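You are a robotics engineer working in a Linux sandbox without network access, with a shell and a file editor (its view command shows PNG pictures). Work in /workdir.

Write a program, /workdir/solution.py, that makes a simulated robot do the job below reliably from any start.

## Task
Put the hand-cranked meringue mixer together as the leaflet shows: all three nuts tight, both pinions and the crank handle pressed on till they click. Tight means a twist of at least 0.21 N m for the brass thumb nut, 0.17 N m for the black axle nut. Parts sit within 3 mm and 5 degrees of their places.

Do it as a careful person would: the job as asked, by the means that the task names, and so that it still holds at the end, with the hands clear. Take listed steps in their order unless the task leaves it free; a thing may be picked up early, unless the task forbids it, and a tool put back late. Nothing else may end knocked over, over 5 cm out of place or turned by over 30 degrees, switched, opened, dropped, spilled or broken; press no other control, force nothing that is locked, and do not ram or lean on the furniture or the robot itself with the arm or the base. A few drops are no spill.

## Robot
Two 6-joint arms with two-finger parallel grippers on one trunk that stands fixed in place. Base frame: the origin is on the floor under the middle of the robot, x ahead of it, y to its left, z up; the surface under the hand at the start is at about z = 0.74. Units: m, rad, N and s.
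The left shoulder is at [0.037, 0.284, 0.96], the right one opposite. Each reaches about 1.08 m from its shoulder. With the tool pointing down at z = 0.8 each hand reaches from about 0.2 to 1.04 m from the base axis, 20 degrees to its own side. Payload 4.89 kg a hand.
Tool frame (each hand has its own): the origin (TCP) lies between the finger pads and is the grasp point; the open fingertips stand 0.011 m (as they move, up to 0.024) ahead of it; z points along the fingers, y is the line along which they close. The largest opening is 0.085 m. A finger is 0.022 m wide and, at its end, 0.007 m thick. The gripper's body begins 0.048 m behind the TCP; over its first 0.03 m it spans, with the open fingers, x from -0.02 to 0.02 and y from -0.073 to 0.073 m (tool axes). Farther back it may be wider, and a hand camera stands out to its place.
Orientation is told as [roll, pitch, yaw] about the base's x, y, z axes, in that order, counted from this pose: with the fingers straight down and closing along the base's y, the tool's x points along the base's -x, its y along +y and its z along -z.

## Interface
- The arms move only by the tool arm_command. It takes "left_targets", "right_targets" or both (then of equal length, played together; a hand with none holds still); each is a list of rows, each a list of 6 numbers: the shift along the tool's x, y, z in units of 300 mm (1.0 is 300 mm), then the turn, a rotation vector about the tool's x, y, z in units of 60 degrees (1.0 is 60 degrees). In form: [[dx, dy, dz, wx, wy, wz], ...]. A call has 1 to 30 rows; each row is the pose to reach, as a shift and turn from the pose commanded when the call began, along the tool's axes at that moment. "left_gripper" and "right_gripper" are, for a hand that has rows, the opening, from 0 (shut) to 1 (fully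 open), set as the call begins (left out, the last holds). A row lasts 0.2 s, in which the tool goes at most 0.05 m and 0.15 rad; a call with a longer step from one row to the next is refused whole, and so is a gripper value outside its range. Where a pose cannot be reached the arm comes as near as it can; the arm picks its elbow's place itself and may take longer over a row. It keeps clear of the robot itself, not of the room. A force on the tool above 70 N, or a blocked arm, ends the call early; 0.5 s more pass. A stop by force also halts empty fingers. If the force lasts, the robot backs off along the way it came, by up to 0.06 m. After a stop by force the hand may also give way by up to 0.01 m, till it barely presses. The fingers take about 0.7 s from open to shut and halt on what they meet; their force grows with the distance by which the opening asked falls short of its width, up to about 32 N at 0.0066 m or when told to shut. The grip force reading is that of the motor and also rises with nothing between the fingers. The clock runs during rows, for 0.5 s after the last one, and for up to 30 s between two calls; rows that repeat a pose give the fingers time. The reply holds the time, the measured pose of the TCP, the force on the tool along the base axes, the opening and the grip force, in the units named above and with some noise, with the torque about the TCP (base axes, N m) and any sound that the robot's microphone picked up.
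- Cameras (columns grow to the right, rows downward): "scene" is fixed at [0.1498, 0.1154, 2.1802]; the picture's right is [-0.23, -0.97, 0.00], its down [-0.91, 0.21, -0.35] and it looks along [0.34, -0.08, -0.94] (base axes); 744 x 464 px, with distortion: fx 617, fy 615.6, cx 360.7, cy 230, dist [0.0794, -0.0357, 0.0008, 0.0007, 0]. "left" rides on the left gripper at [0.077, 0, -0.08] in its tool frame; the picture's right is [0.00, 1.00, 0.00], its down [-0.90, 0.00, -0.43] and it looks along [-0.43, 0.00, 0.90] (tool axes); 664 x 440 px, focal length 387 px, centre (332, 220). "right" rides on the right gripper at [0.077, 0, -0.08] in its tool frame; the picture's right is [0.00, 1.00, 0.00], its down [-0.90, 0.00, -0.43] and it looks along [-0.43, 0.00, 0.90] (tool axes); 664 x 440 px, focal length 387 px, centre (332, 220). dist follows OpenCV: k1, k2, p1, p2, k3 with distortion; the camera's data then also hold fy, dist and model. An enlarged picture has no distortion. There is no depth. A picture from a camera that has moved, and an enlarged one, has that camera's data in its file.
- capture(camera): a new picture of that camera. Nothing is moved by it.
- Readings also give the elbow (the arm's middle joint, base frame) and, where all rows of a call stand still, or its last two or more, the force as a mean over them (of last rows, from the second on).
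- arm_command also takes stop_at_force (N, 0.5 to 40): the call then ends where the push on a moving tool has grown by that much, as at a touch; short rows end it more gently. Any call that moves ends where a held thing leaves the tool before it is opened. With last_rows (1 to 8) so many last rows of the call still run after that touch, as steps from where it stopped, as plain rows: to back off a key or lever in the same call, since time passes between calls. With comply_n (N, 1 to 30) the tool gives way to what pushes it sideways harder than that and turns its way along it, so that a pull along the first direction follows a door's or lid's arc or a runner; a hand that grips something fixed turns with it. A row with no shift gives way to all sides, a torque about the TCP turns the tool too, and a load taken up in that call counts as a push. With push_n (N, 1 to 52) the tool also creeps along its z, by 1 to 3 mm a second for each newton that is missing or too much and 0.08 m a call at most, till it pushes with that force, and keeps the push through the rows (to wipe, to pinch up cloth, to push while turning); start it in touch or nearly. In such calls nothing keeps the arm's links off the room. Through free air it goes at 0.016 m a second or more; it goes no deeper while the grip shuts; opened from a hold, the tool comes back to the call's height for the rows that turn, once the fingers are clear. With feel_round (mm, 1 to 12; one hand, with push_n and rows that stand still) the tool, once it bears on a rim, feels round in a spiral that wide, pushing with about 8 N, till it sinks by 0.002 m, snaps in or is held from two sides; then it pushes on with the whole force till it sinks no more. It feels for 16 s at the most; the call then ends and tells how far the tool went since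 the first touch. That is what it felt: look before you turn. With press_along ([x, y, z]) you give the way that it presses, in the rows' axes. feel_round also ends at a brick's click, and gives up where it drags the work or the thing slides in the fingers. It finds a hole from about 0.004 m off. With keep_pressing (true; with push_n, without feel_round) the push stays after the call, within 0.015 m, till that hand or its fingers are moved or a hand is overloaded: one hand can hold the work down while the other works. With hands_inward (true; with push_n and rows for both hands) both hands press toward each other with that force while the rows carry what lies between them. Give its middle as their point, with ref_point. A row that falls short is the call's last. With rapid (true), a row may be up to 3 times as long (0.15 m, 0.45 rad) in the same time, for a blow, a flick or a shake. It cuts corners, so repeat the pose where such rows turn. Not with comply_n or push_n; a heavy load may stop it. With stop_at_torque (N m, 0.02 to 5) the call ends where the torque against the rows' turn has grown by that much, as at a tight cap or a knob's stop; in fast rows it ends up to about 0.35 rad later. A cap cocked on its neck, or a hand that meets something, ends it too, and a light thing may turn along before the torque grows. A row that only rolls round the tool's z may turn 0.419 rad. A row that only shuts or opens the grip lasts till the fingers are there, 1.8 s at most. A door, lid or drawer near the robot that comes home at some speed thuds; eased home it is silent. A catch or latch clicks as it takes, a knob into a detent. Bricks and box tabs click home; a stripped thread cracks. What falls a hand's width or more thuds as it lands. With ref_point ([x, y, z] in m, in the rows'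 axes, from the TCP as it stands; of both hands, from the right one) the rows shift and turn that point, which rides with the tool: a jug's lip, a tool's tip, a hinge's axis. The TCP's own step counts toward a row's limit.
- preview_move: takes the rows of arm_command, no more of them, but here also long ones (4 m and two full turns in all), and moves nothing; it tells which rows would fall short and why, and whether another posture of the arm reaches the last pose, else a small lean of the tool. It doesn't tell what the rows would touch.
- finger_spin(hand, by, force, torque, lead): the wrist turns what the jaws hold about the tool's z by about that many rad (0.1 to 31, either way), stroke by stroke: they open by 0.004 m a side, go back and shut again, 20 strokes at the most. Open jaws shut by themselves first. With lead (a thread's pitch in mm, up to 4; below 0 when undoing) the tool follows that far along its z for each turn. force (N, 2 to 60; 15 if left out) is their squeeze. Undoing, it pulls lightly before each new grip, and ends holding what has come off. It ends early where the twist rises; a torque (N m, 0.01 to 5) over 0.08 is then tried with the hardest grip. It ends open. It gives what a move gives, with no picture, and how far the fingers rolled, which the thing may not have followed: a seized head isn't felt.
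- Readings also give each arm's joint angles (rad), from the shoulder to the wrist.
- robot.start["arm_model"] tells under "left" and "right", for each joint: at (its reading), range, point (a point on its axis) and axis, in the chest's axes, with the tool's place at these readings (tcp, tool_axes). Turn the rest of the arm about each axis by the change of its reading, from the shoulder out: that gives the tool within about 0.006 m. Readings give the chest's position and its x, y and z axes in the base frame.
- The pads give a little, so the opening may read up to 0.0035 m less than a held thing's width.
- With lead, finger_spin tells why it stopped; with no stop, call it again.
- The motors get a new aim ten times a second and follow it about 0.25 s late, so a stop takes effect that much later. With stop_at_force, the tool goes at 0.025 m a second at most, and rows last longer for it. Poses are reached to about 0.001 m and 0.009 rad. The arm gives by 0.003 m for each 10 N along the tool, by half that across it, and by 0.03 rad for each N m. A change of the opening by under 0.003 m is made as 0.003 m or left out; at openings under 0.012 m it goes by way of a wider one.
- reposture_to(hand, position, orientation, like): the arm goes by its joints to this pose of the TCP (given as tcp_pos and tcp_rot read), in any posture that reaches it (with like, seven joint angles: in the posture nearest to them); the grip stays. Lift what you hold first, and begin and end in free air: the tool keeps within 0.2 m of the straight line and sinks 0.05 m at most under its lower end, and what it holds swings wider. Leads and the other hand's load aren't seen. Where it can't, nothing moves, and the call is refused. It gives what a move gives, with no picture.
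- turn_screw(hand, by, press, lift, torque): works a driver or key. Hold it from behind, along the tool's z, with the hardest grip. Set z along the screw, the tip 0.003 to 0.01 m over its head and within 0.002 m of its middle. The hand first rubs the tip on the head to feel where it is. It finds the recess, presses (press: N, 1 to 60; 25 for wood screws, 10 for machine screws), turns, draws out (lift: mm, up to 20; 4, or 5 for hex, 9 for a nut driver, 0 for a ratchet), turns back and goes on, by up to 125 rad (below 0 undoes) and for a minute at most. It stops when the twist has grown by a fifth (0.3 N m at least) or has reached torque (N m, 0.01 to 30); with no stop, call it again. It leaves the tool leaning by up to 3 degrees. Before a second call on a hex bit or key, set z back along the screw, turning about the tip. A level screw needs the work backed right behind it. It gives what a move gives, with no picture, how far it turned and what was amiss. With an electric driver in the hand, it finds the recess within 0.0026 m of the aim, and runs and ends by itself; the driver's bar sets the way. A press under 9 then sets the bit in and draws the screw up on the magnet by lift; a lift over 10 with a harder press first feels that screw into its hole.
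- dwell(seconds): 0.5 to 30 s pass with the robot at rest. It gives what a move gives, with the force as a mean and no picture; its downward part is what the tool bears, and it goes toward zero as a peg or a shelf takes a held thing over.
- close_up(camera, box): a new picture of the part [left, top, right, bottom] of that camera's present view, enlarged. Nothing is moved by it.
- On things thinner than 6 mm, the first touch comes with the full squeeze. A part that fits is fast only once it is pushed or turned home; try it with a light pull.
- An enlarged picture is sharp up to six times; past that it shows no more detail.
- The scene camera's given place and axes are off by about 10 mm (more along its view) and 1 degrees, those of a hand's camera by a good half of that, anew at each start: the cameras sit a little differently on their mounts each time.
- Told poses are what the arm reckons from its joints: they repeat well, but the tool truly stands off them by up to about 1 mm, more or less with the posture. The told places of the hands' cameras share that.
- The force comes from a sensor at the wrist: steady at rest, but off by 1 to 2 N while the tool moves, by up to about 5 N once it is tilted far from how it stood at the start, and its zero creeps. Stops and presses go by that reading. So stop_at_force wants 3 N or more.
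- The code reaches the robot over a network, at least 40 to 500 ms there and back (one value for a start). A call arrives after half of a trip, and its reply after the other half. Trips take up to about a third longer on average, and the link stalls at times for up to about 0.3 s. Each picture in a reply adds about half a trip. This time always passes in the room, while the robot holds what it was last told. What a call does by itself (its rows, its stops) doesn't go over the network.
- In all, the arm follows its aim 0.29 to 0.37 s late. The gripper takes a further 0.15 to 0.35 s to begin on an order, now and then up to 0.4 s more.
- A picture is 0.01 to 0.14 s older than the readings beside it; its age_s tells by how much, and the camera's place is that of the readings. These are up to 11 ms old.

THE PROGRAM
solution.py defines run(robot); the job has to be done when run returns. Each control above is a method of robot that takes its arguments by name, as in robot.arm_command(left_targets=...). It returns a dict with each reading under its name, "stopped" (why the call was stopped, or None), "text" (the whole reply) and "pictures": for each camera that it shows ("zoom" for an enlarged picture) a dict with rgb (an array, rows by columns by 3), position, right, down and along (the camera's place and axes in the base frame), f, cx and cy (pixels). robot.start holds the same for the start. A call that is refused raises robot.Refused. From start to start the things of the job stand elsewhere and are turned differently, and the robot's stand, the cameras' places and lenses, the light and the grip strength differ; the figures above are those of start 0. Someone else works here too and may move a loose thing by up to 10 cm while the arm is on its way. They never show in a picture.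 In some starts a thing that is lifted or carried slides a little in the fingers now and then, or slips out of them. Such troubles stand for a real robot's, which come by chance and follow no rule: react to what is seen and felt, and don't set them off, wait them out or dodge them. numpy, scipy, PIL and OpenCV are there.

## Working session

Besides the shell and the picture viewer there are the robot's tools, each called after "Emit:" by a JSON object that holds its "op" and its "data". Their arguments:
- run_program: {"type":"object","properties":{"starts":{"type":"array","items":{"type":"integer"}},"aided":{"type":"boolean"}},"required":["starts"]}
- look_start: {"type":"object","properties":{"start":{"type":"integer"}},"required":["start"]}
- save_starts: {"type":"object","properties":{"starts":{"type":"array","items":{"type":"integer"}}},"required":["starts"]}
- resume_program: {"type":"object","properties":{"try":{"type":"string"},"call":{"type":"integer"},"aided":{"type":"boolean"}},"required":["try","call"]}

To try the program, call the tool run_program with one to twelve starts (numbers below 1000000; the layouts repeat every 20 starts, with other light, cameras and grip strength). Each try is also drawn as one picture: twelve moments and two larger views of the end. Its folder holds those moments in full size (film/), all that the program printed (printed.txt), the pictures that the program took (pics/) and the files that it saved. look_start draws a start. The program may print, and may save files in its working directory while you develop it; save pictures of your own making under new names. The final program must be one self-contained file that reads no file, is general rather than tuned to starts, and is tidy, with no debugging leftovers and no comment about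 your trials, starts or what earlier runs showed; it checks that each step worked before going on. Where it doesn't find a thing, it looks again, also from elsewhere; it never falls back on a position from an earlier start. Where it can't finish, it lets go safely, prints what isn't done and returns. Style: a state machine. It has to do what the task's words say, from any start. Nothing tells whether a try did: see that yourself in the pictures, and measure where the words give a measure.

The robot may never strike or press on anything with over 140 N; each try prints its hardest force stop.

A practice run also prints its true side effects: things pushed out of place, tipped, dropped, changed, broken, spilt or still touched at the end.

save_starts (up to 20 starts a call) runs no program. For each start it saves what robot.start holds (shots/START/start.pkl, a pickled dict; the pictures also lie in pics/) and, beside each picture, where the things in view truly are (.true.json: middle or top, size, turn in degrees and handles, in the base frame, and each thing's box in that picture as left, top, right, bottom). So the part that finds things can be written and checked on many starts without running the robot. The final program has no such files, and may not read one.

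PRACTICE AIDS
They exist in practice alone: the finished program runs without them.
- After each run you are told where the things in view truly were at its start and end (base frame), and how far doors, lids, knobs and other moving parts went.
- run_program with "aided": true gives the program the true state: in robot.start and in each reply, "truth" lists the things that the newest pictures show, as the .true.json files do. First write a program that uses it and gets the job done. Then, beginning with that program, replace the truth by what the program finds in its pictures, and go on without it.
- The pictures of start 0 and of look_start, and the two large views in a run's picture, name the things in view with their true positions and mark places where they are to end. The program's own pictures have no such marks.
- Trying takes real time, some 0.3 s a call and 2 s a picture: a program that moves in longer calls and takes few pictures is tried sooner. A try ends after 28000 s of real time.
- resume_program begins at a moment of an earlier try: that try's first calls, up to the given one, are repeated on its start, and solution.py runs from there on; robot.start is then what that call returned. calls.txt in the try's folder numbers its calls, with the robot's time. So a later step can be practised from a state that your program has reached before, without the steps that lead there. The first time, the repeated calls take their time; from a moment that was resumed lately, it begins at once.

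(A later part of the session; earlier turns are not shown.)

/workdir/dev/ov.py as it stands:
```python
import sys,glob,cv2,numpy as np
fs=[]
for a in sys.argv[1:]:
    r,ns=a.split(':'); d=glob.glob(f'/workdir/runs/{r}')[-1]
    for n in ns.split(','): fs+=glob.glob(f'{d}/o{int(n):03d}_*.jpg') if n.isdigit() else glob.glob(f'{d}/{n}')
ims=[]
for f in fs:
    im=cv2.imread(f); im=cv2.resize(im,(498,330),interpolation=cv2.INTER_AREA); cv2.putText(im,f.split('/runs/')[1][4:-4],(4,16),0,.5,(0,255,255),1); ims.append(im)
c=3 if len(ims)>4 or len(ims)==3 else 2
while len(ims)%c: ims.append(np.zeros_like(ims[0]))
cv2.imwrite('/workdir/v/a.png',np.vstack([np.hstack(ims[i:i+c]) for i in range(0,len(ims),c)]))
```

```bash
cd /workdir; python3 dev/ov.py 013_start42:51,52,53,54,57 013_start49:49; sed -n '/SURVEY beater/,$p' runs/013_start42/log.txt | tail -32 | cut -c1-170; sed -n '/GIVE_UP/,$p' runs/013_start49/log.txt | cut -c1-170; grep -A8 "PICK beater" runs/013_start49/log.txt | tail -32 | cut -c1-170 | grep -v -e Trying -e RECOVER
```

```text
    o059_hand_beater s=0.63 c=0.61 n=56 d=[-3.6, -0.0, 3.3] r=[0.1, -1.0, -0.0] heart=[-24.4, 0.8, 37.7] pitch=53.9 o=0.008
    o060_ref_bridge s=0.00 c=0.51 n=1 d=[0.0, 0.0, 0.0] r=[0.0, 0.0, 0.0]
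  !! Lost the bridge is not where it was
[1229s #360] RECOVER beater (6) right
Trying again: the bridge is not where it was.
[1233s #361] SURVEY beater (6) right
    table 0.7394 [[0.2, -0.79], [1.08, 0.62]] [[-0.2, 0.1, 0.1], [-0.1, 0.1, 0.6]] stand [655.0, -119.9, 739.4] -0.3 [('gear', [579.1, -498.0]), ('handle', [838.0, -531.2
[1348s #403] CARRY beater (6) right
    o061_hand_beater s=0.67 c=0.56 n=57 d=[-2.3, -0.1, 4.3] r=[0.3, 1.5, 0.0] heart=[-26.8, 0.7, 42.0] pitch=52.3 o=0.008
    o062_ref_bridge s=0.00 c=0.60 n=1 d=[0.0, 0.0, 0.0] r=[0.0, 0.0, 0.0]
  !! Lost the bridge is not where it was
[1359s #407] RECOVER beater (6) right
Trying again: the bridge is not where it was.
[1362s #408] SURVEY beater (6) right
  !! Lost the stand is not to be seen
[1444s #446] RECOVER beater (6) left
Trying again: the stand is not to be seen.
[1444s #446] SURVEY beater (6) left
    table 0.74 [[0.2, -0.79], [1.08, 0.62]] [[-0.2, 0.1, 0.1], [-0.1, 0.1, 0.6]] stand [655.0, -120.3, 740.0] -0.2 [('gear', [579.1, -498.4]), ('beater', [1063.5, 405.7])
[1539s #487] CARRY beater (6) right
    o063_hand_beater s=0.63 c=0.35 n=81 d=[0.6, 0.3, 7.2] r=[-0.5, 10.9, 0.1] heart=[-26.1, 1.0, 49.2] pitch=41.4 o=0.008
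    o064_ref_bridge s=0.00 c=0.60 n=1 d=[0.0, 0.0, 0.0] r=[0.0, 0.0, 0.0]
  !! Lost the bridge is not where it was
[1578s #491] RECOVER beater (6) right
Trying again: the bridge is not where it was.
[1581s #492] GIVE_UP beater (6) right
Giving up: the bridge is not where it was.
Not done: beater, pinion, pinion, spacer, gear, washer, cap nut, handle.
[1581s #492] SET_DOWN beater (6) right
    o065_hand_beater s=0.57 c=0.54 n=80 d=[-3.4, -0.0, 3.9] r=[-0.1, -0.1, 0.0] heart=[-29.5, 1.0, 53.0] pitch=41.5 o=0.008
    #497 arm_command {'stop_at_force': 4} p=[472.7, -279.9, 858.0] F=[0.4, -1.6, 1.0] o=0.008   load=[-195.3, -134.9, -51.7]
[1599s #499] PARK beater (6) right
[1286s #412] GIVE_UP beater (6) left
Giving up: the bridge is not where it was.
Not done: beater, pinion, pinion, spacer, gear, washer, cap nut, handle.
[1289s #413] SET_DOWN beater (6) left
    o087_hand_beater s=0.69 c=0.71 n=47 d=[0.4, -0.2, 0.5] r=[0.0, 3.5, 0.0] heart=[-17.2, -0.2, 32.9] pitch=50.7 o=0.008
    #418 arm_command {'stop_at_force': 4} p=[580.0, 287.6, 860.7] F=[0.1, 0.3, -0.3] o=0.008 stopped in row 6 (left hand): the force on the tool changed by as much  load=
[1304s #420] PARK beater (6) left
    o070_ref_beater s=0.67 c=0.20 n=157 d=[-0.3, 0.2, 0.3] r=[0.2, 0.0, -0.3]
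  !! Trouble the beater has moved
[966s #285] FIND beater (6) right
    o071_find_beater s=0.68 c=0.72 n=470 at=[781.9, -45.1, 759.0] tilt=84 d=[-0.1, 0.0, 0.2]
    grasp right pitch=63 lean=26 yaw=-97 h=[98.0, 5.2] o=0.016 cpu=6
[974s #290] PICK beater (6) right
    o073_ref_beater s=0.68 c=0.18 n=143 d=[-0.1, -0.1, 0.3] r=[0.3, -0.0, -0.2]
  !! Trouble the beater has moved
[993s #295] FIND beater (6) right
    o074_find_beater s=0.70 c=0.73 n=472 at=[782.0, -45.0, 758.9] tilt=84 d=[0.1, 0.1, 0.2]
    grasp right pitch=63 lean=25 yaw=-97 h=[98.0, 5.2] o=0.022 cpu=6
[1001s #300] PICK beater (6) right
    o076_ref_beater s=0.70 c=0.22 n=161 d=[-0.2, 0.1, -0.1] r=[-0.2, 0.0, -0.2]
  !! Trouble the beater has moved
[1020s #305] FIND beater (6) right
    o077_find_beater s=0.67 c=0.73 n=470 at=[782.0, -45.1, 759.0] tilt=84 d=[-0.0, -0.1, -0.2]
    grasp left pitch=54 lean=33 yaw=-97 h=[98.0, 5.2] o=0.022 cpu=7
[1040s #311] PICK beater (6) left
    o079_ref_beater s=0.71 c=0.45 n=155 d=[1.0, -0.6, 0.3] r=[0.4, -0.0, -0.2]
    #317 arm_command {'stop_at_force': 5} p=[785.0, 12.7, 780.5] F=[1.6, -0.3, 0.8] o=0.0204  
    o080_hand_beater s=0.84 c=0.18 n=45 d=[-0.1, -0.0, -0.2] r=[0.1, 1.2, 0.0] heart=[-17.7, -0.1, 32.1] pitch=52.9 o=0.008
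[1057s #320] CARRY beater (6) left
    o081_hand_beater s=0.70 c=0.69 n=43 d=[-0.8, -0.1, 0.1] r=[0.0, 0.4, -0.0] heart=[-18.4, -0.2, 32.5] pitch=53.7 o=0.008
    o082_ref_bridge s=0.00 c=0.00 n=1 d=[0.0, 0.0, 0.0] r=[0.0, 0.0, 0.0]
  !! Lost the bridge is not where it was
```

View /workdir/v/a.png

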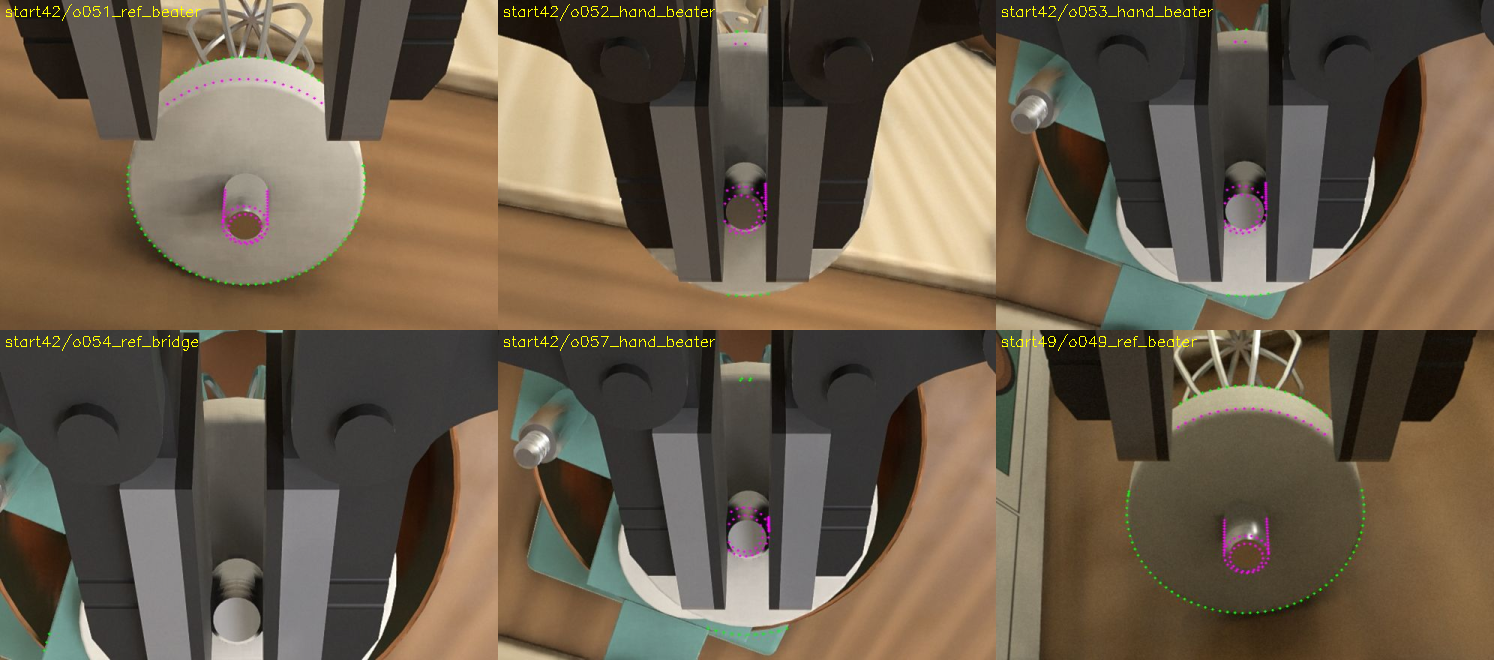

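```bash
cd /workdir && wc dev/s[0-9]_*.py
```

```text
   108    344   2777 dev/s0_head.py
   180   1009   9024 dev/s1_arm.py
    98    506   4704 dev/s2_cam.py
   167   1064   8705 dev/s3_shape.py
    52    399   3064 dev/s4_parts.py
   143    891   7148 dev/s5_fit.py
   311   1946  15885 dev/s6_find.py
   520   3530  28256 dev/s7_plan.py
   507   2661  24381 dev/s8_job.py
  2086  12350 103944 total
```

```bash
cd /workdir && cat dev/s8_job.py
```

```text
# ---------------------------------------------------------------- the job

@dataclass(frozen=True)
class Step:
    """A part's way onto its host (mm): it meets its guide at entry above the seat and stops at rest above it."""
    kind: str
    host: int
    seat: tuple
    entry: float
    rest: float = 0.0
    torque: float = 0.0
    lead: float = 0.0
    pressed: bool = False


# Hosts are counted as the mixer grows: the stand is 0, the first step's part 1.
STAND, BRIDGE, BEATERS, GEAR = 0, 3, (6, 7), 11
STEPS = (
    Step("ring", STAND, (0, 0, 16), 6),
    Step("bowl", STAND, (0, 0, 22), 10),
    Step("bridge", STAND, (0, 0, 102), 20),
    *(Step("thumb nut", STAND, (0, y, 110), 12, 8.2, torque=0.28, lead=1.25) for y in (-POST, POST)),
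    *(Step("beater", BRIDGE, (0, y, -67.5), 75.5) for y in (SOCKET, -SOCKET)),
    *(Step("pinion", beater, (0, 0, 85), 13, 1.7, pressed=True) for beater in BEATERS),
    Step("spacer", BRIDGE, (AXLE, 0, 8), 48),
    Step("gear", BRIDGE, (AXLE, 0, 21), 35),
    Step("washer", BRIDGE, (AXLE, 0, 44), 12),
    Step("cap nut", BRIDGE, (AXLE, 0, 47), 9, 6.6, torque=0.24, lead=1.0),
    Step("handle", GEAR, (CRANK, 0, 8), 20, 1.6, pressed=True),
)
TABLE = 0.74
HOVER = 0.045
PATIENCE, SEARCHES = 12, 6


def tour(hand, offset):
    """Tool poses from which one camera sees its half of the table and, aslant, the leaflet."""
    poses = []
    for yaw, lean, distance, target in ((0, -0.7, 0.42, (0.85, 0, 0.14)), (-0.9, -0.3, 0.4, (0.8, 0, 0.04)),
                                        (-1.5, 0, 0.38, (0.74, 0, 0.04)), (0, 0, 0.36, (0.78, 0, 0.04)),
                                        (0.9, -0.3, 0.38, (0.78, -0.03 * hand.side, 0.04)),
                                        (0, -0.35, 0.42, (0.82, 0, 0.06))):
        R = tool_axes(yaw * hand.side, lean)
        line = R @ CAMERA_ON_TOOL.R @ (0, -np.sin(0.1), np.cos(0.1))
        poses.append(Pose(Z * TABLE + target - line * distance - R @ CAMERA_ON_TOOL.p, R))
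    for x, y in ((0.76, 0.34), (0.63, 0.18), (0.5, 0.36), (0.37, 0.2)):
        poses.append(Pose((x, y * hand.side, TABLE + 0.3), tool_axes()))
    return [Pose(pose.p + offset[:3], turn(Z * offset[3]) @ pose.R) for pose in poses]


class State(Enum):
    SURVEY = auto()
    FIND = auto()
    PICK = auto()
    CARRY = auto()
    SEAT = auto()
    SET_DOWN = auto()
    CHECK = auto()
    TIGHTEN = auto()
    PRESS = auto()
    ADVANCE = auto()
    RECOVER = auto()
    GIVE_UP = auto()
    PARK = auto()
    END = auto()


class Job:
    """The state machine: each state is the method of its name, and returns the next state."""

    def __init__(self, robot):
        readings = dict(robot.start)
        self.hands = [Hand(robot, name, readings) for name in ("left", "right")]
        self.hand, self.bench = self.hands[0], Bench(TABLE)
        self.done, self.troubles, self.trouble, self.surveys, self.searches = 0, 0, None, 0, 0
        self.part, self.grasp = None, None
        self.random = np.random.default_rng(0)

    def run(self):
        state = State.SURVEY
        while state is not State.END:
            try:
                state = getattr(self, state.name.lower())()
            except (Trouble, cv2.error, ValueError) as trouble:
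                self.trouble, self.troubles = trouble, self.troubles + 1
                state = State.RECOVER if self.troubles <= PATIENCE else State.GIVE_UP

    # ------------------------------------------------------------ what the states share

    @property
    def step(self):
        return STEPS[self.done]

    @property
    def host(self):
        return self.bench.mixer[self.step.host]

    @property
    def placed(self):
        return len(self.bench.mixer) > self.done + 1

    def seat_pose(self, above=0.0):
        """The present step's seat, or a pose so many mm above it."""
        pose = self.host.pose
        return Pose(pose(np.array(self.step.seat) * MM) + Z * above * MM, standing(pose).R)

    def height(self):
        """How far the part in the fingers is above the place where it comes to rest."""
        return (self.hand.carried.pose.p - self.seat_pose(self.step.rest).p)[2]

    def obstacles(self, without=None):
        return Obstacles(self.hand, self.bench, [t for t in self.bench.things if t is not without])

    def use(self, hand):
        """Changes to a hand; the other one gets out of its way."""
        if hand is not self.hand:
            self.travel(parking(self.hand))
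            self.hand = hand

    def travel(self, goal, gently=False):
        """Goes round what is known to a pose; gently, it feels its way along the last leg."""
        hand = self.hand
        legs = self.obstacles().route(goal, hand.load, 0.022 if hand.load else 0.04)
        last = legs.pop() + [goal] if gently else []
        reply = hand.play(sum(legs, []) + [goal] * (0 if gently else 1))
        if last and not (reply and reply["stopped"]):
            reply = hand.play(last, stop_at_force=7)
        self.check_load()
        if reply["stopped"]:
            raise Lost(f"the {hand.name} hand was stopped on its way: {reply['stopped']}")
        if norm(hand.pose.p - goal.p) > 0.008:
            raise Trouble(f"the {hand.name} hand did not get to {goal.p.round(3)}")

    def check_load(self):
        hand = self.hand
        if hand.load and hand.opening < max(0.4 * GRIPS[hand.load.kind].width - 1, 0.7) * MM:
            kind, hand.load = hand.load.kind, None
            raise Lost(f"the {kind} slipped out of the fingers")

    def sight(self, point=None, radius=1.0):
        return Sight(self.hand.look(point, radius), self.hand.tone)

    def screens(self, sights, point, radius, without):
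        eyes = [sight.view.camera.p for sight in sights]
        return self.bench.screens(eyes, point, radius, [without]) + [self.hand.carried] * bool(self.hand.load)

    def look_again(self, thing, spring, point=None, radius=None):
        """A new fit of a thing that should be where it is thought to be."""
        point = thing.heart if point is None else point
        radius = radius or thing.shape.paint_reach + 0.008
        sight = self.sight(point, radius)
        return refit(thing.kind, thing.pose, sight, self.screens([sight], point, 1.5 * radius, thing), spring)

    def look_at_load(self):
        """Measures how the part lies in the fingers."""
        hand, part = self.hand, self.hand.carried
        sight = self.sight(part.heart, part.shape.paint_reach + 0.006)
        tool = sight.view.tool
        fit = fit_in_hand(part.kind, tool @ hand.taken, sight)
        if not fit.likely and fit.support < 0.56:
            raise Askew(f"cannot make out how the {part.kind} lies in the fingers")
        hand.load.pose = tool.inv @ fit.pose
        if norm(hand.load.heart - hand.taken(part.shape.heart)) > 3 * MM or hand.load.pose.axis @ hand.taken.axis < 0.997:
            hand.taken = hand.load.pose

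    def look_at_host(self):
        """Measures where the part's guide is; the stand and the bridge tell where the whole mixer is."""
        host, guide = self.host, self.seat_pose(min(self.step.entry, 20)).p
        kind, pose = host.kind, host.pose
        loose = {"beater": (0.02, 0.02, 0.01), "gear": (0.01, 0.01, 0.2)}.get(kind, (0.002, 0.002, 0.03))
        spring = stiffness((0.003, 0.003, 0.0005), loose, lever=host.heart - pose.p)
        fit = self.look_again(host, spring, guide, max(0.045, 1.4 * SHAPES[self.step.kind].paint_reach))
        if not fit.likely:
            raise Lost(f"the {kind} is not where it was")
        if kind in ("stand", "bridge"):
            self.bench.move_mixer(pose, fit.pose)
        else:
            host.pose = fit.pose

    def look_at_crank(self):
        """Finds the crank pin, which may have gone round with the gear."""
        gear = self.bench.mixer[GEAR]
        sight = self.sight(gear.heart, 0.05)
        screens = self.screens([sight], gear.heart, 0.06, gear)
        spring = stiffness(0.001, (0.01, 0.01, 0.1))
        fits = [refit("gear", pose, sight, screens, spring) for pose in (gear.pose, turned_to_pin(gear.pose, [sight]))]
        gear.pose = max(fits, key=lambda fit: fit.support).pose

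    def sits(self, pose, above, shift=2.5, tilt=0.13):
        """Whether a part at this pose is on its seat, or at most so many mm above it."""
        shape, seat = SHAPES[self.step.kind], self.seat_pose()
        off = (pose(shape.heart) - seat(shape.heart)) / MM
        turned = self.step.kind == "bridge" and angle_between(pose.R[:, 0], seat.R[:, 0]) > tilt
        return norm(off[:2]) < shift and -shift < off[2] < above + shift and pose.axis[2] > np.cos(tilt) and not turned

    def let_go(self):
        """Opens the fingers and draws them back, clear of the part."""
        hand, part = self.hand, self.hand.carried
        hand.grip(release_opening(part.kind))
        hand.load, self.part = None, Thing(part.kind, part.shape, part.pose, 1 * MM)
        self.bench.loose.append(self.part)
        self.withdraw(self.part)

    def withdraw(self, thing):
        hand = self.hand
        behind = -hand.pose.inv(thing.points)[:, 2].min() if thing.kind != "bridge" else 0.0
        hand.retreat(max(HOVER, behind + fingertip(hand.opening) + 0.012), (-hand.pose.axis, Z))

    def come_down_on(self, thing, tip, opening):
        """Brings the upright tool down over a part of the mixer till the fingertips are at this point."""
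        obstacles = self.obstacles(thing)
        tools = [Pose(tip + Z * fingertip(opening), tool_axes(yaw)) for yaw in np.arange(-4, 5) * np.pi / 8]
        tool = min(tools, key=lambda t: obstacles.crowding(t, opening) + 3 * yaw_cost(t.R))
        self.hand.grip(opening)
        self.travel(tool.shifted(Z * 0.025), gently=True)
        self.hand.move(tool.shifted(Z * 0.02))
        return tool

    # ------------------------------------------------------------ the states

    def survey(self):
        """Looks the whole table over with both cameras, which the first round also calibrates."""
        bench, carrier = self.bench, self.hand
        offset = self.random.uniform(-1, 1, 4) * (0.04, 0.06, 0.02, 0.4) * bool(self.surveys)
        self.surveys += 1
        if self.surveys == 1:
            self.hand = self.hands[1]
        views, features = [], []
        for hand in sorted(self.hands, key=lambda h: h is not carrier):
            self.use(hand)
            if not hand.load:
                hand.grip(FULL_OPENING)
            taken = []
            for pose in tour(hand, offset):
                if self.obstacles().can_reach(pose, hand.load):
                    self.travel(pose)
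                    taken.append((hand.look(), hand.carried))
            if bench.leaflet is None:
                features.append(hand.calibrate([view for view, _ in taken]))
            views += [(hand, view, load) for view, load in taken]
        if features:
            bench.leaflet = find_leaflet(np.concatenate(features), TABLE)
        sights = [Sight(view, hand.tone, [bench.leaflet] + [load] * bool(load)) for hand, view, load in views]
        if features:
            bench.find_edges(sights)
        waiting = STEPS[len(bench.mixer[1:]) + bool(carrier.load):]
        seat = self.seat_pose(self.step.rest).p[2] if bench.mixer else bench.table
        bench.take_stock(sights, [step.kind for step in waiting], seat)
        if carrier.load:
            self.use(carrier)
        return self.resume()

    def resume(self):
        if self.hand.load:
            return State.CARRY
        if not self.placed:
            return State.FIND
        return State.TIGHTEN if self.step.torque else State.PRESS if self.step.pressed else State.ADVANCE

    def find(self):
        """Looks closely at the next part and its neighbours from two sides, and chooses a grasp."""
        bench, kind = self.bench, self.step.kind
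        parts = sorted((t for t in bench.loose if t.kind == kind), key=lambda t: (t is not self.part, -t.pose.axis[2]))
        if not parts:
            raise Lost(f"no {kind} is to be seen")
        part = self.part = parts[-1] if self.troubles % 3 == 2 else parts[0]
        side = part.heart[1] - bench.mixer[STAND].pose.p[1] + 0.06 * self.hand.side
        hands = sorted(self.hands, key=lambda hand: -hand.side * side)
        hand, poses = next(((h, p) for h in hands if (p := lookouts(bench, h, part))), (None, None))
        if hand is None:
            bench.refuted.append((kind, part.heart))
            raise Lost(f"there is no place to see the {kind} from")
        self.use(hand)
        hand.grip(FULL_OPENING)
        sights = {thing: [] for thing in (*bench.neighbours(part), part)}
        for pose in poses:
            self.travel(pose)
            for thing in sights:
                sights[thing].append(self.sight(thing.heart, thing.shape.paint_reach + 0.014))
        for thing, pair in sights.items():
            screens = self.screens(pair, thing.heart, thing.shape.paint_reach, thing)
            fit = recognise(thing.kind, thing.pose, pair, screens)
            if fit and fit.sound:
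                thing.pose, thing.margin = fit.pose, 0.8 * MM
            elif thing is part:
                bench.refuted.append((kind, part.heart))
                raise Lost(f"the {kind} is not where it was")
        if GRIPS[kind].reversible and part.pose.axis[2] < 0:
            part.pose = part.pose @ Pose(Z * part.shape.height, turn(X * np.pi))
        if self.sits(part.pose, self.step.rest):
            return self.accept(part.pose)
        return self.choose_grasp(sorted(hands, key=lambda h: h is not hand))

    def choose_grasp(self, hands):
        plans, step = [], self.step
        for hand in hands:
            spots = self.bench.free_spots(hand, self.part, self.part.heart)
            cost, grasp = plan_grasp(self.bench, hand, self.part, self.seat_pose(step.rest + 1.5), step.entry * MM, spots,
                                     lambda: self.random.uniform(0, 0.4 * self.troubles))
            plans.append((cost + 1.5 * len(plans), hand, grasp))
            if cost < 3:
                break
        cost, hand, self.grasp = min(plans, key=lambda plan: plan[0])
        if cost == np.inf:
            raise Lost(f"there is no room to grasp the {step.kind}")
        self.use(hand)
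        return State.PICK

    def pick(self):
        """Looks once more from just above the part, takes it and lifts it clear."""
        hand, part, grasp = self.hand, self.part, self.grasp
        back = -grasp.tool.axis * HOVER
        hand.grip(grasp.opening)
        self.travel(grasp.tool.shifted(back), gently=True)
        fit = self.look_again(part, stiffness(0.002, (0.03, 0.03, 0.03), lever=part.heart - part.pose.p))
        moved = fit.pose(part.shape.heart) - part.heart
        if not fit.likely or norm(moved) > 5 * MM:
            raise Trouble(f"the {part.kind} has moved")
        tool = grasp.tool.shifted(moved * (1, 1, 0))
        hand.move(tool.shifted(back * 0.9), rest=1)
        reply = hand.move(tool, step=0.005, stop_at_force=5)
        if not reply["stopped"] and part.kind == "washer" and self.obstacles(part).gaps(tool, 0.022).min() < 2 * MM:
            reply = hand.shift(tool.axis * 4 * MM, step=0.001, stop_at_force=4)
        if (tool.p - hand.pose.p) @ tool.axis > 3 * MM:
            raise Trouble(f"the fingers met something on their way to the {part.kind}")
        if reply["stopped"]:
            hand.shift(-tool.axis * 0.8 * MM, rest=1)
        held = hand.pose.inv @ tool @ grasp.held
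        hand.grip(0)
        if not -5.5 < hand.opening / MM - GRIPS[part.kind].width < 4.5:
            hand.grip(grasp.opening)
            raise Trouble(f"the fingers did not shut on the {part.kind} as they should")
        hand.taken = Pose(held.p + Y * (grasp.held.p - held.p), held.R)
        hand.load = Thing(part.kind, part.shape, hand.taken)
        self.bench.loose.remove(part)
        hand.shift(Z * (0.05 if part.kind == "beater" else 0.03), step=0.008, rest=3)
        self.check_load()
        self.look_at_load()
        return State.CARRY

    def carry(self):
        """Brings the part over its seat and lines it up by what the camera shows of both."""
        hand, step = self.hand, self.step
        cost, tool = onto_seat(self.obstacles(), hand.load, self.seat_pose(step.rest + 1.5), step.entry * MM)
        if cost == np.inf:
            return State.SET_DOWN
        self.travel(tool.shifted(Z * (step.entry - step.rest + 11) * MM), gently=True)
        for _ in range(5):
            self.look_at_load()
            self.look_at_host()
            tool = lined_up(hand.pose, hand.load, self.seat_pose(step.entry + 12))
            if norm((tool.p - hand.pose.p)[:2]) < 1.5 * MM and norm(rotvec(tool.R @ hand.pose.R.T)) < 0.025:
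                return State.SEAT
            if onto_seat(self.obstacles(), hand.load, self.seat_pose(step.rest + 1.5), step.entry * MM)[0] == np.inf:
                return State.SET_DOWN
            self.travel(tool)
        raise Trouble(f"the {step.kind} does not line up with its seat")

    def seat(self):
        """Lowers the part till it bears, feeling for the way in where it catches, and lets go."""
        hand, step = self.hand, self.step
        hand.snaps = 0
        hand.move(lined_up(hand.pose, hand.load, self.seat_pose(step.entry + 4)), step=0.004)
        hand.move(lined_up(hand.pose, hand.load, self.seat_pose(step.entry + 3)))
        slack = min(4.5 if step.kind == "washer" else 2.5, 0.55 * (step.entry - step.rest))
        for force, feel in ((4, 0), (7, 0), (6, 3), (9, 0), (6, 5)):
            if feel:
                down = [float(v) for v in -Z @ hand.pose.R]
                hand.play([hand.pose] * 2, push_n=9, feel_round=feel, press_along=down)
            hand.shift(-Z * (self.height() + 4 * MM), step=0.003, stop_at_force=force)
            self.check_load()
            if force == 7 and self.height() > slack * MM:
                with suppress(Askew):
                    self.look_at_load()
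            if self.height() < slack * MM:
                self.let_go()
                return State.CHECK
        raise Trouble(f"the {step.kind} sticks {self.height() / MM:.0f} mm above its seat")

    def set_down(self):
        """Stands the part on a bare place, to take it anew."""
        hand = self.hand
        spots = self.bench.free_spots(hand, hand.load, hand.carried.heart)
        tool = onto_table(self.obstacles(), hand.load, spots)[1]
        if tool is None:
            raise Trouble(f"there is no room to set the {hand.load.kind} down")
        ground = (tool @ hand.load.pose)(hand.load.shape.corners)[:, 2].min()
        self.travel(tool.shifted(Z * 0.025), gently=True)
        if not isinstance(self.trouble, Askew):
            self.look_at_load()
        self.trouble = None
        hand.move(resting(hand.pose.R, hand.load, hand.carried.heart, ground + 0.008), step=0.01)
        hand.shift(-Z * 0.025, step=0.002, stop_at_force=4)
        self.let_go()
        return State.FIND

    def check(self):
        """Looks whether the part has stayed on its seat; in doubt, it is looked at from two sides."""
        part, step = self.part, self.step
        part.pose = Pose(self.seat_pose(step.rest).p, standing(part.pose).R)
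        fit = self.look_again(part, stiffness((0.001, 0.001, 0.003), (0.05, 0.05, 0.1), lever=part.heart - part.pose.p))
        return self.accept(fit.pose) if fit.sound and self.sits(fit.pose, step.rest) else State.FIND

    def accept(self, pose):
        """Counts the part as one of the mixer's."""
        part, seat = self.part, self.seat_pose(self.step.rest)
        part.pose, part.margin = Pose(seat.p, seat.R if part.kind == "bridge" else standing(pose).R), 0.5 * MM
        self.bench.loose.remove(part)
        self.bench.mixer.append(part)
        return self.resume()

    def tighten(self):
        """Spins the nut down till the twist is reached, and looks whether it is down."""
        hand, step, nut = self.hand, self.step, self.bench.mixer[-1]
        opening = release_opening(step.kind)
        tool = self.come_down_on(nut, nut.pose.p + Z * (4 * MM + fingertip(opening - 0.011) - fingertip(opening)), opening)
        if hand.move(tool, step=0.004, stop_at_force=5)["stopped"]:
            raise Lost(f"the fingers met something on their way to the {step.kind}")
        for _ in range(6):
            reply = hand.call("finger_spin", hand=hand.name, by=25, force=15, torque=step.torque, lead=step.lead)
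            if reply["stopped"]:
                break
        self.withdraw(nut)
        height = self.measure_height(nut)
        if "torque asked" not in (reply["stopped"] or "") or height > 1.5 * MM:
            raise Trouble(f"the {step.kind} is not tight")
        return State.ADVANCE

    def press(self):
        """Presses the part on with the fingertips, harder and harder till it clicks."""
        hand, part = self.hand, self.bench.mixer[-1]
        if not hand.snaps:
            tool = self.come_down_on(part, part.pose(Z * part.shape.height), 0.011 if part.kind == "pinion" else 0.0)
            if not hand.move(tool.shifted(-Z * 0.005), step=0.003, stop_at_force=4)["stopped"]:
                hand.shift(-Z * 0.003, step=0.002, stop_at_force=4)
            for force in (12, 20, 28, 36, 44, 52):
                if not hand.snaps:
                    hand.play([hand.pose] * 8, push_n=force)
            hand.shift(Z * 0.012, step=0.004, rest=0)
            hand.grip(0.04)
            self.withdraw(part)
        if self.measure_height(part) > 2 * MM or not hand.snaps:
            raise Trouble(f"the {part.kind} has not clicked on")
        return State.ADVANCE

    def measure_height(self, part):
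        """How far the part that was placed last is above its seat; if it has gone, it counts as loose again."""
        self.look_at_host()
        part.pose = Pose(self.seat_pose().p, part.pose.R)
        fit = self.look_again(part, stiffness((0.0004, 0.0004, 0.005), (0.02, 0.02, 0.3)))
        if not fit.likely:
            self.bench.loose.append(self.bench.mixer.pop())
            raise Trouble(f"the {part.kind} is not to be seen on its seat")
        part.pose = Pose([*part.pose.p[:2], max(fit.pose.p[2], part.pose.p[2])], standing(fit.pose).R)
        return part.pose.p[2] - self.seat_pose().p[2]

    def advance(self):
        if self.step.kind == "cap nut":
            self.look_at_crank()
        self.done, self.troubles, self.searches, self.part = self.done + 1, 0, 0, None
        return State.FIND if self.done < len(STEPS) else State.PARK

    def recover(self):
        """Backs out into free air and takes the step up again."""
        print(f"Trying again: {self.trouble}.")
        with suppress(Trouble):
            self.back_out()
        if isinstance(self.trouble, Lost) or not self.bench.mixer:
            self.searches += 1
            return State.SURVEY if self.searches <= SEARCHES else State.GIVE_UP
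        if self.hand.load and (isinstance(self.trouble, Askew) or self.troubles % 3 == 0):
            return State.SET_DOWN
        return self.resume()

    def back_out(self):
        hand = self.hand
        if not hand.load and hand.pose.p[2] < self.bench.table + 0.25:
            hand.retreat(HOVER, (-hand.pose.axis, Z))
        near = [t for t in self.bench.mixer if norm((t.points - hand.pose.p)[:, :2]).min() < 0.08]
        top = max([t.points[:, 2].max() for t in near], default=self.bench.table + BOARD)
        lowest = hand.carried.points[:, 2].min() if hand.load else hand.pose.p[2] - 0.03
        if lowest < top + 0.015:
            hand.retreat(top + 0.02 - lowest, [Z])

    def give_up(self):
        """Sets down what is held and tells what is left."""
        print(f"Giving up: {self.trouble}.")
        print("Not done: " + ", ".join(step.kind for step in STEPS[self.done:]) + ".")
        for action in (self.back_out, self.set_down):
            if self.hand.load or action == self.back_out:
                with suppress(Trouble):
                    action()
        return State.PARK

    def park(self):
        for self.hand in sorted(self.hands, key=lambda hand: hand is not self.hand):
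            with suppress(Trouble):
                self.travel(parking(self.hand))
        if self.done == len(STEPS):
            print("The mixer is assembled.")
        return State.END


def run(robot):
    Job(robot).run()
```

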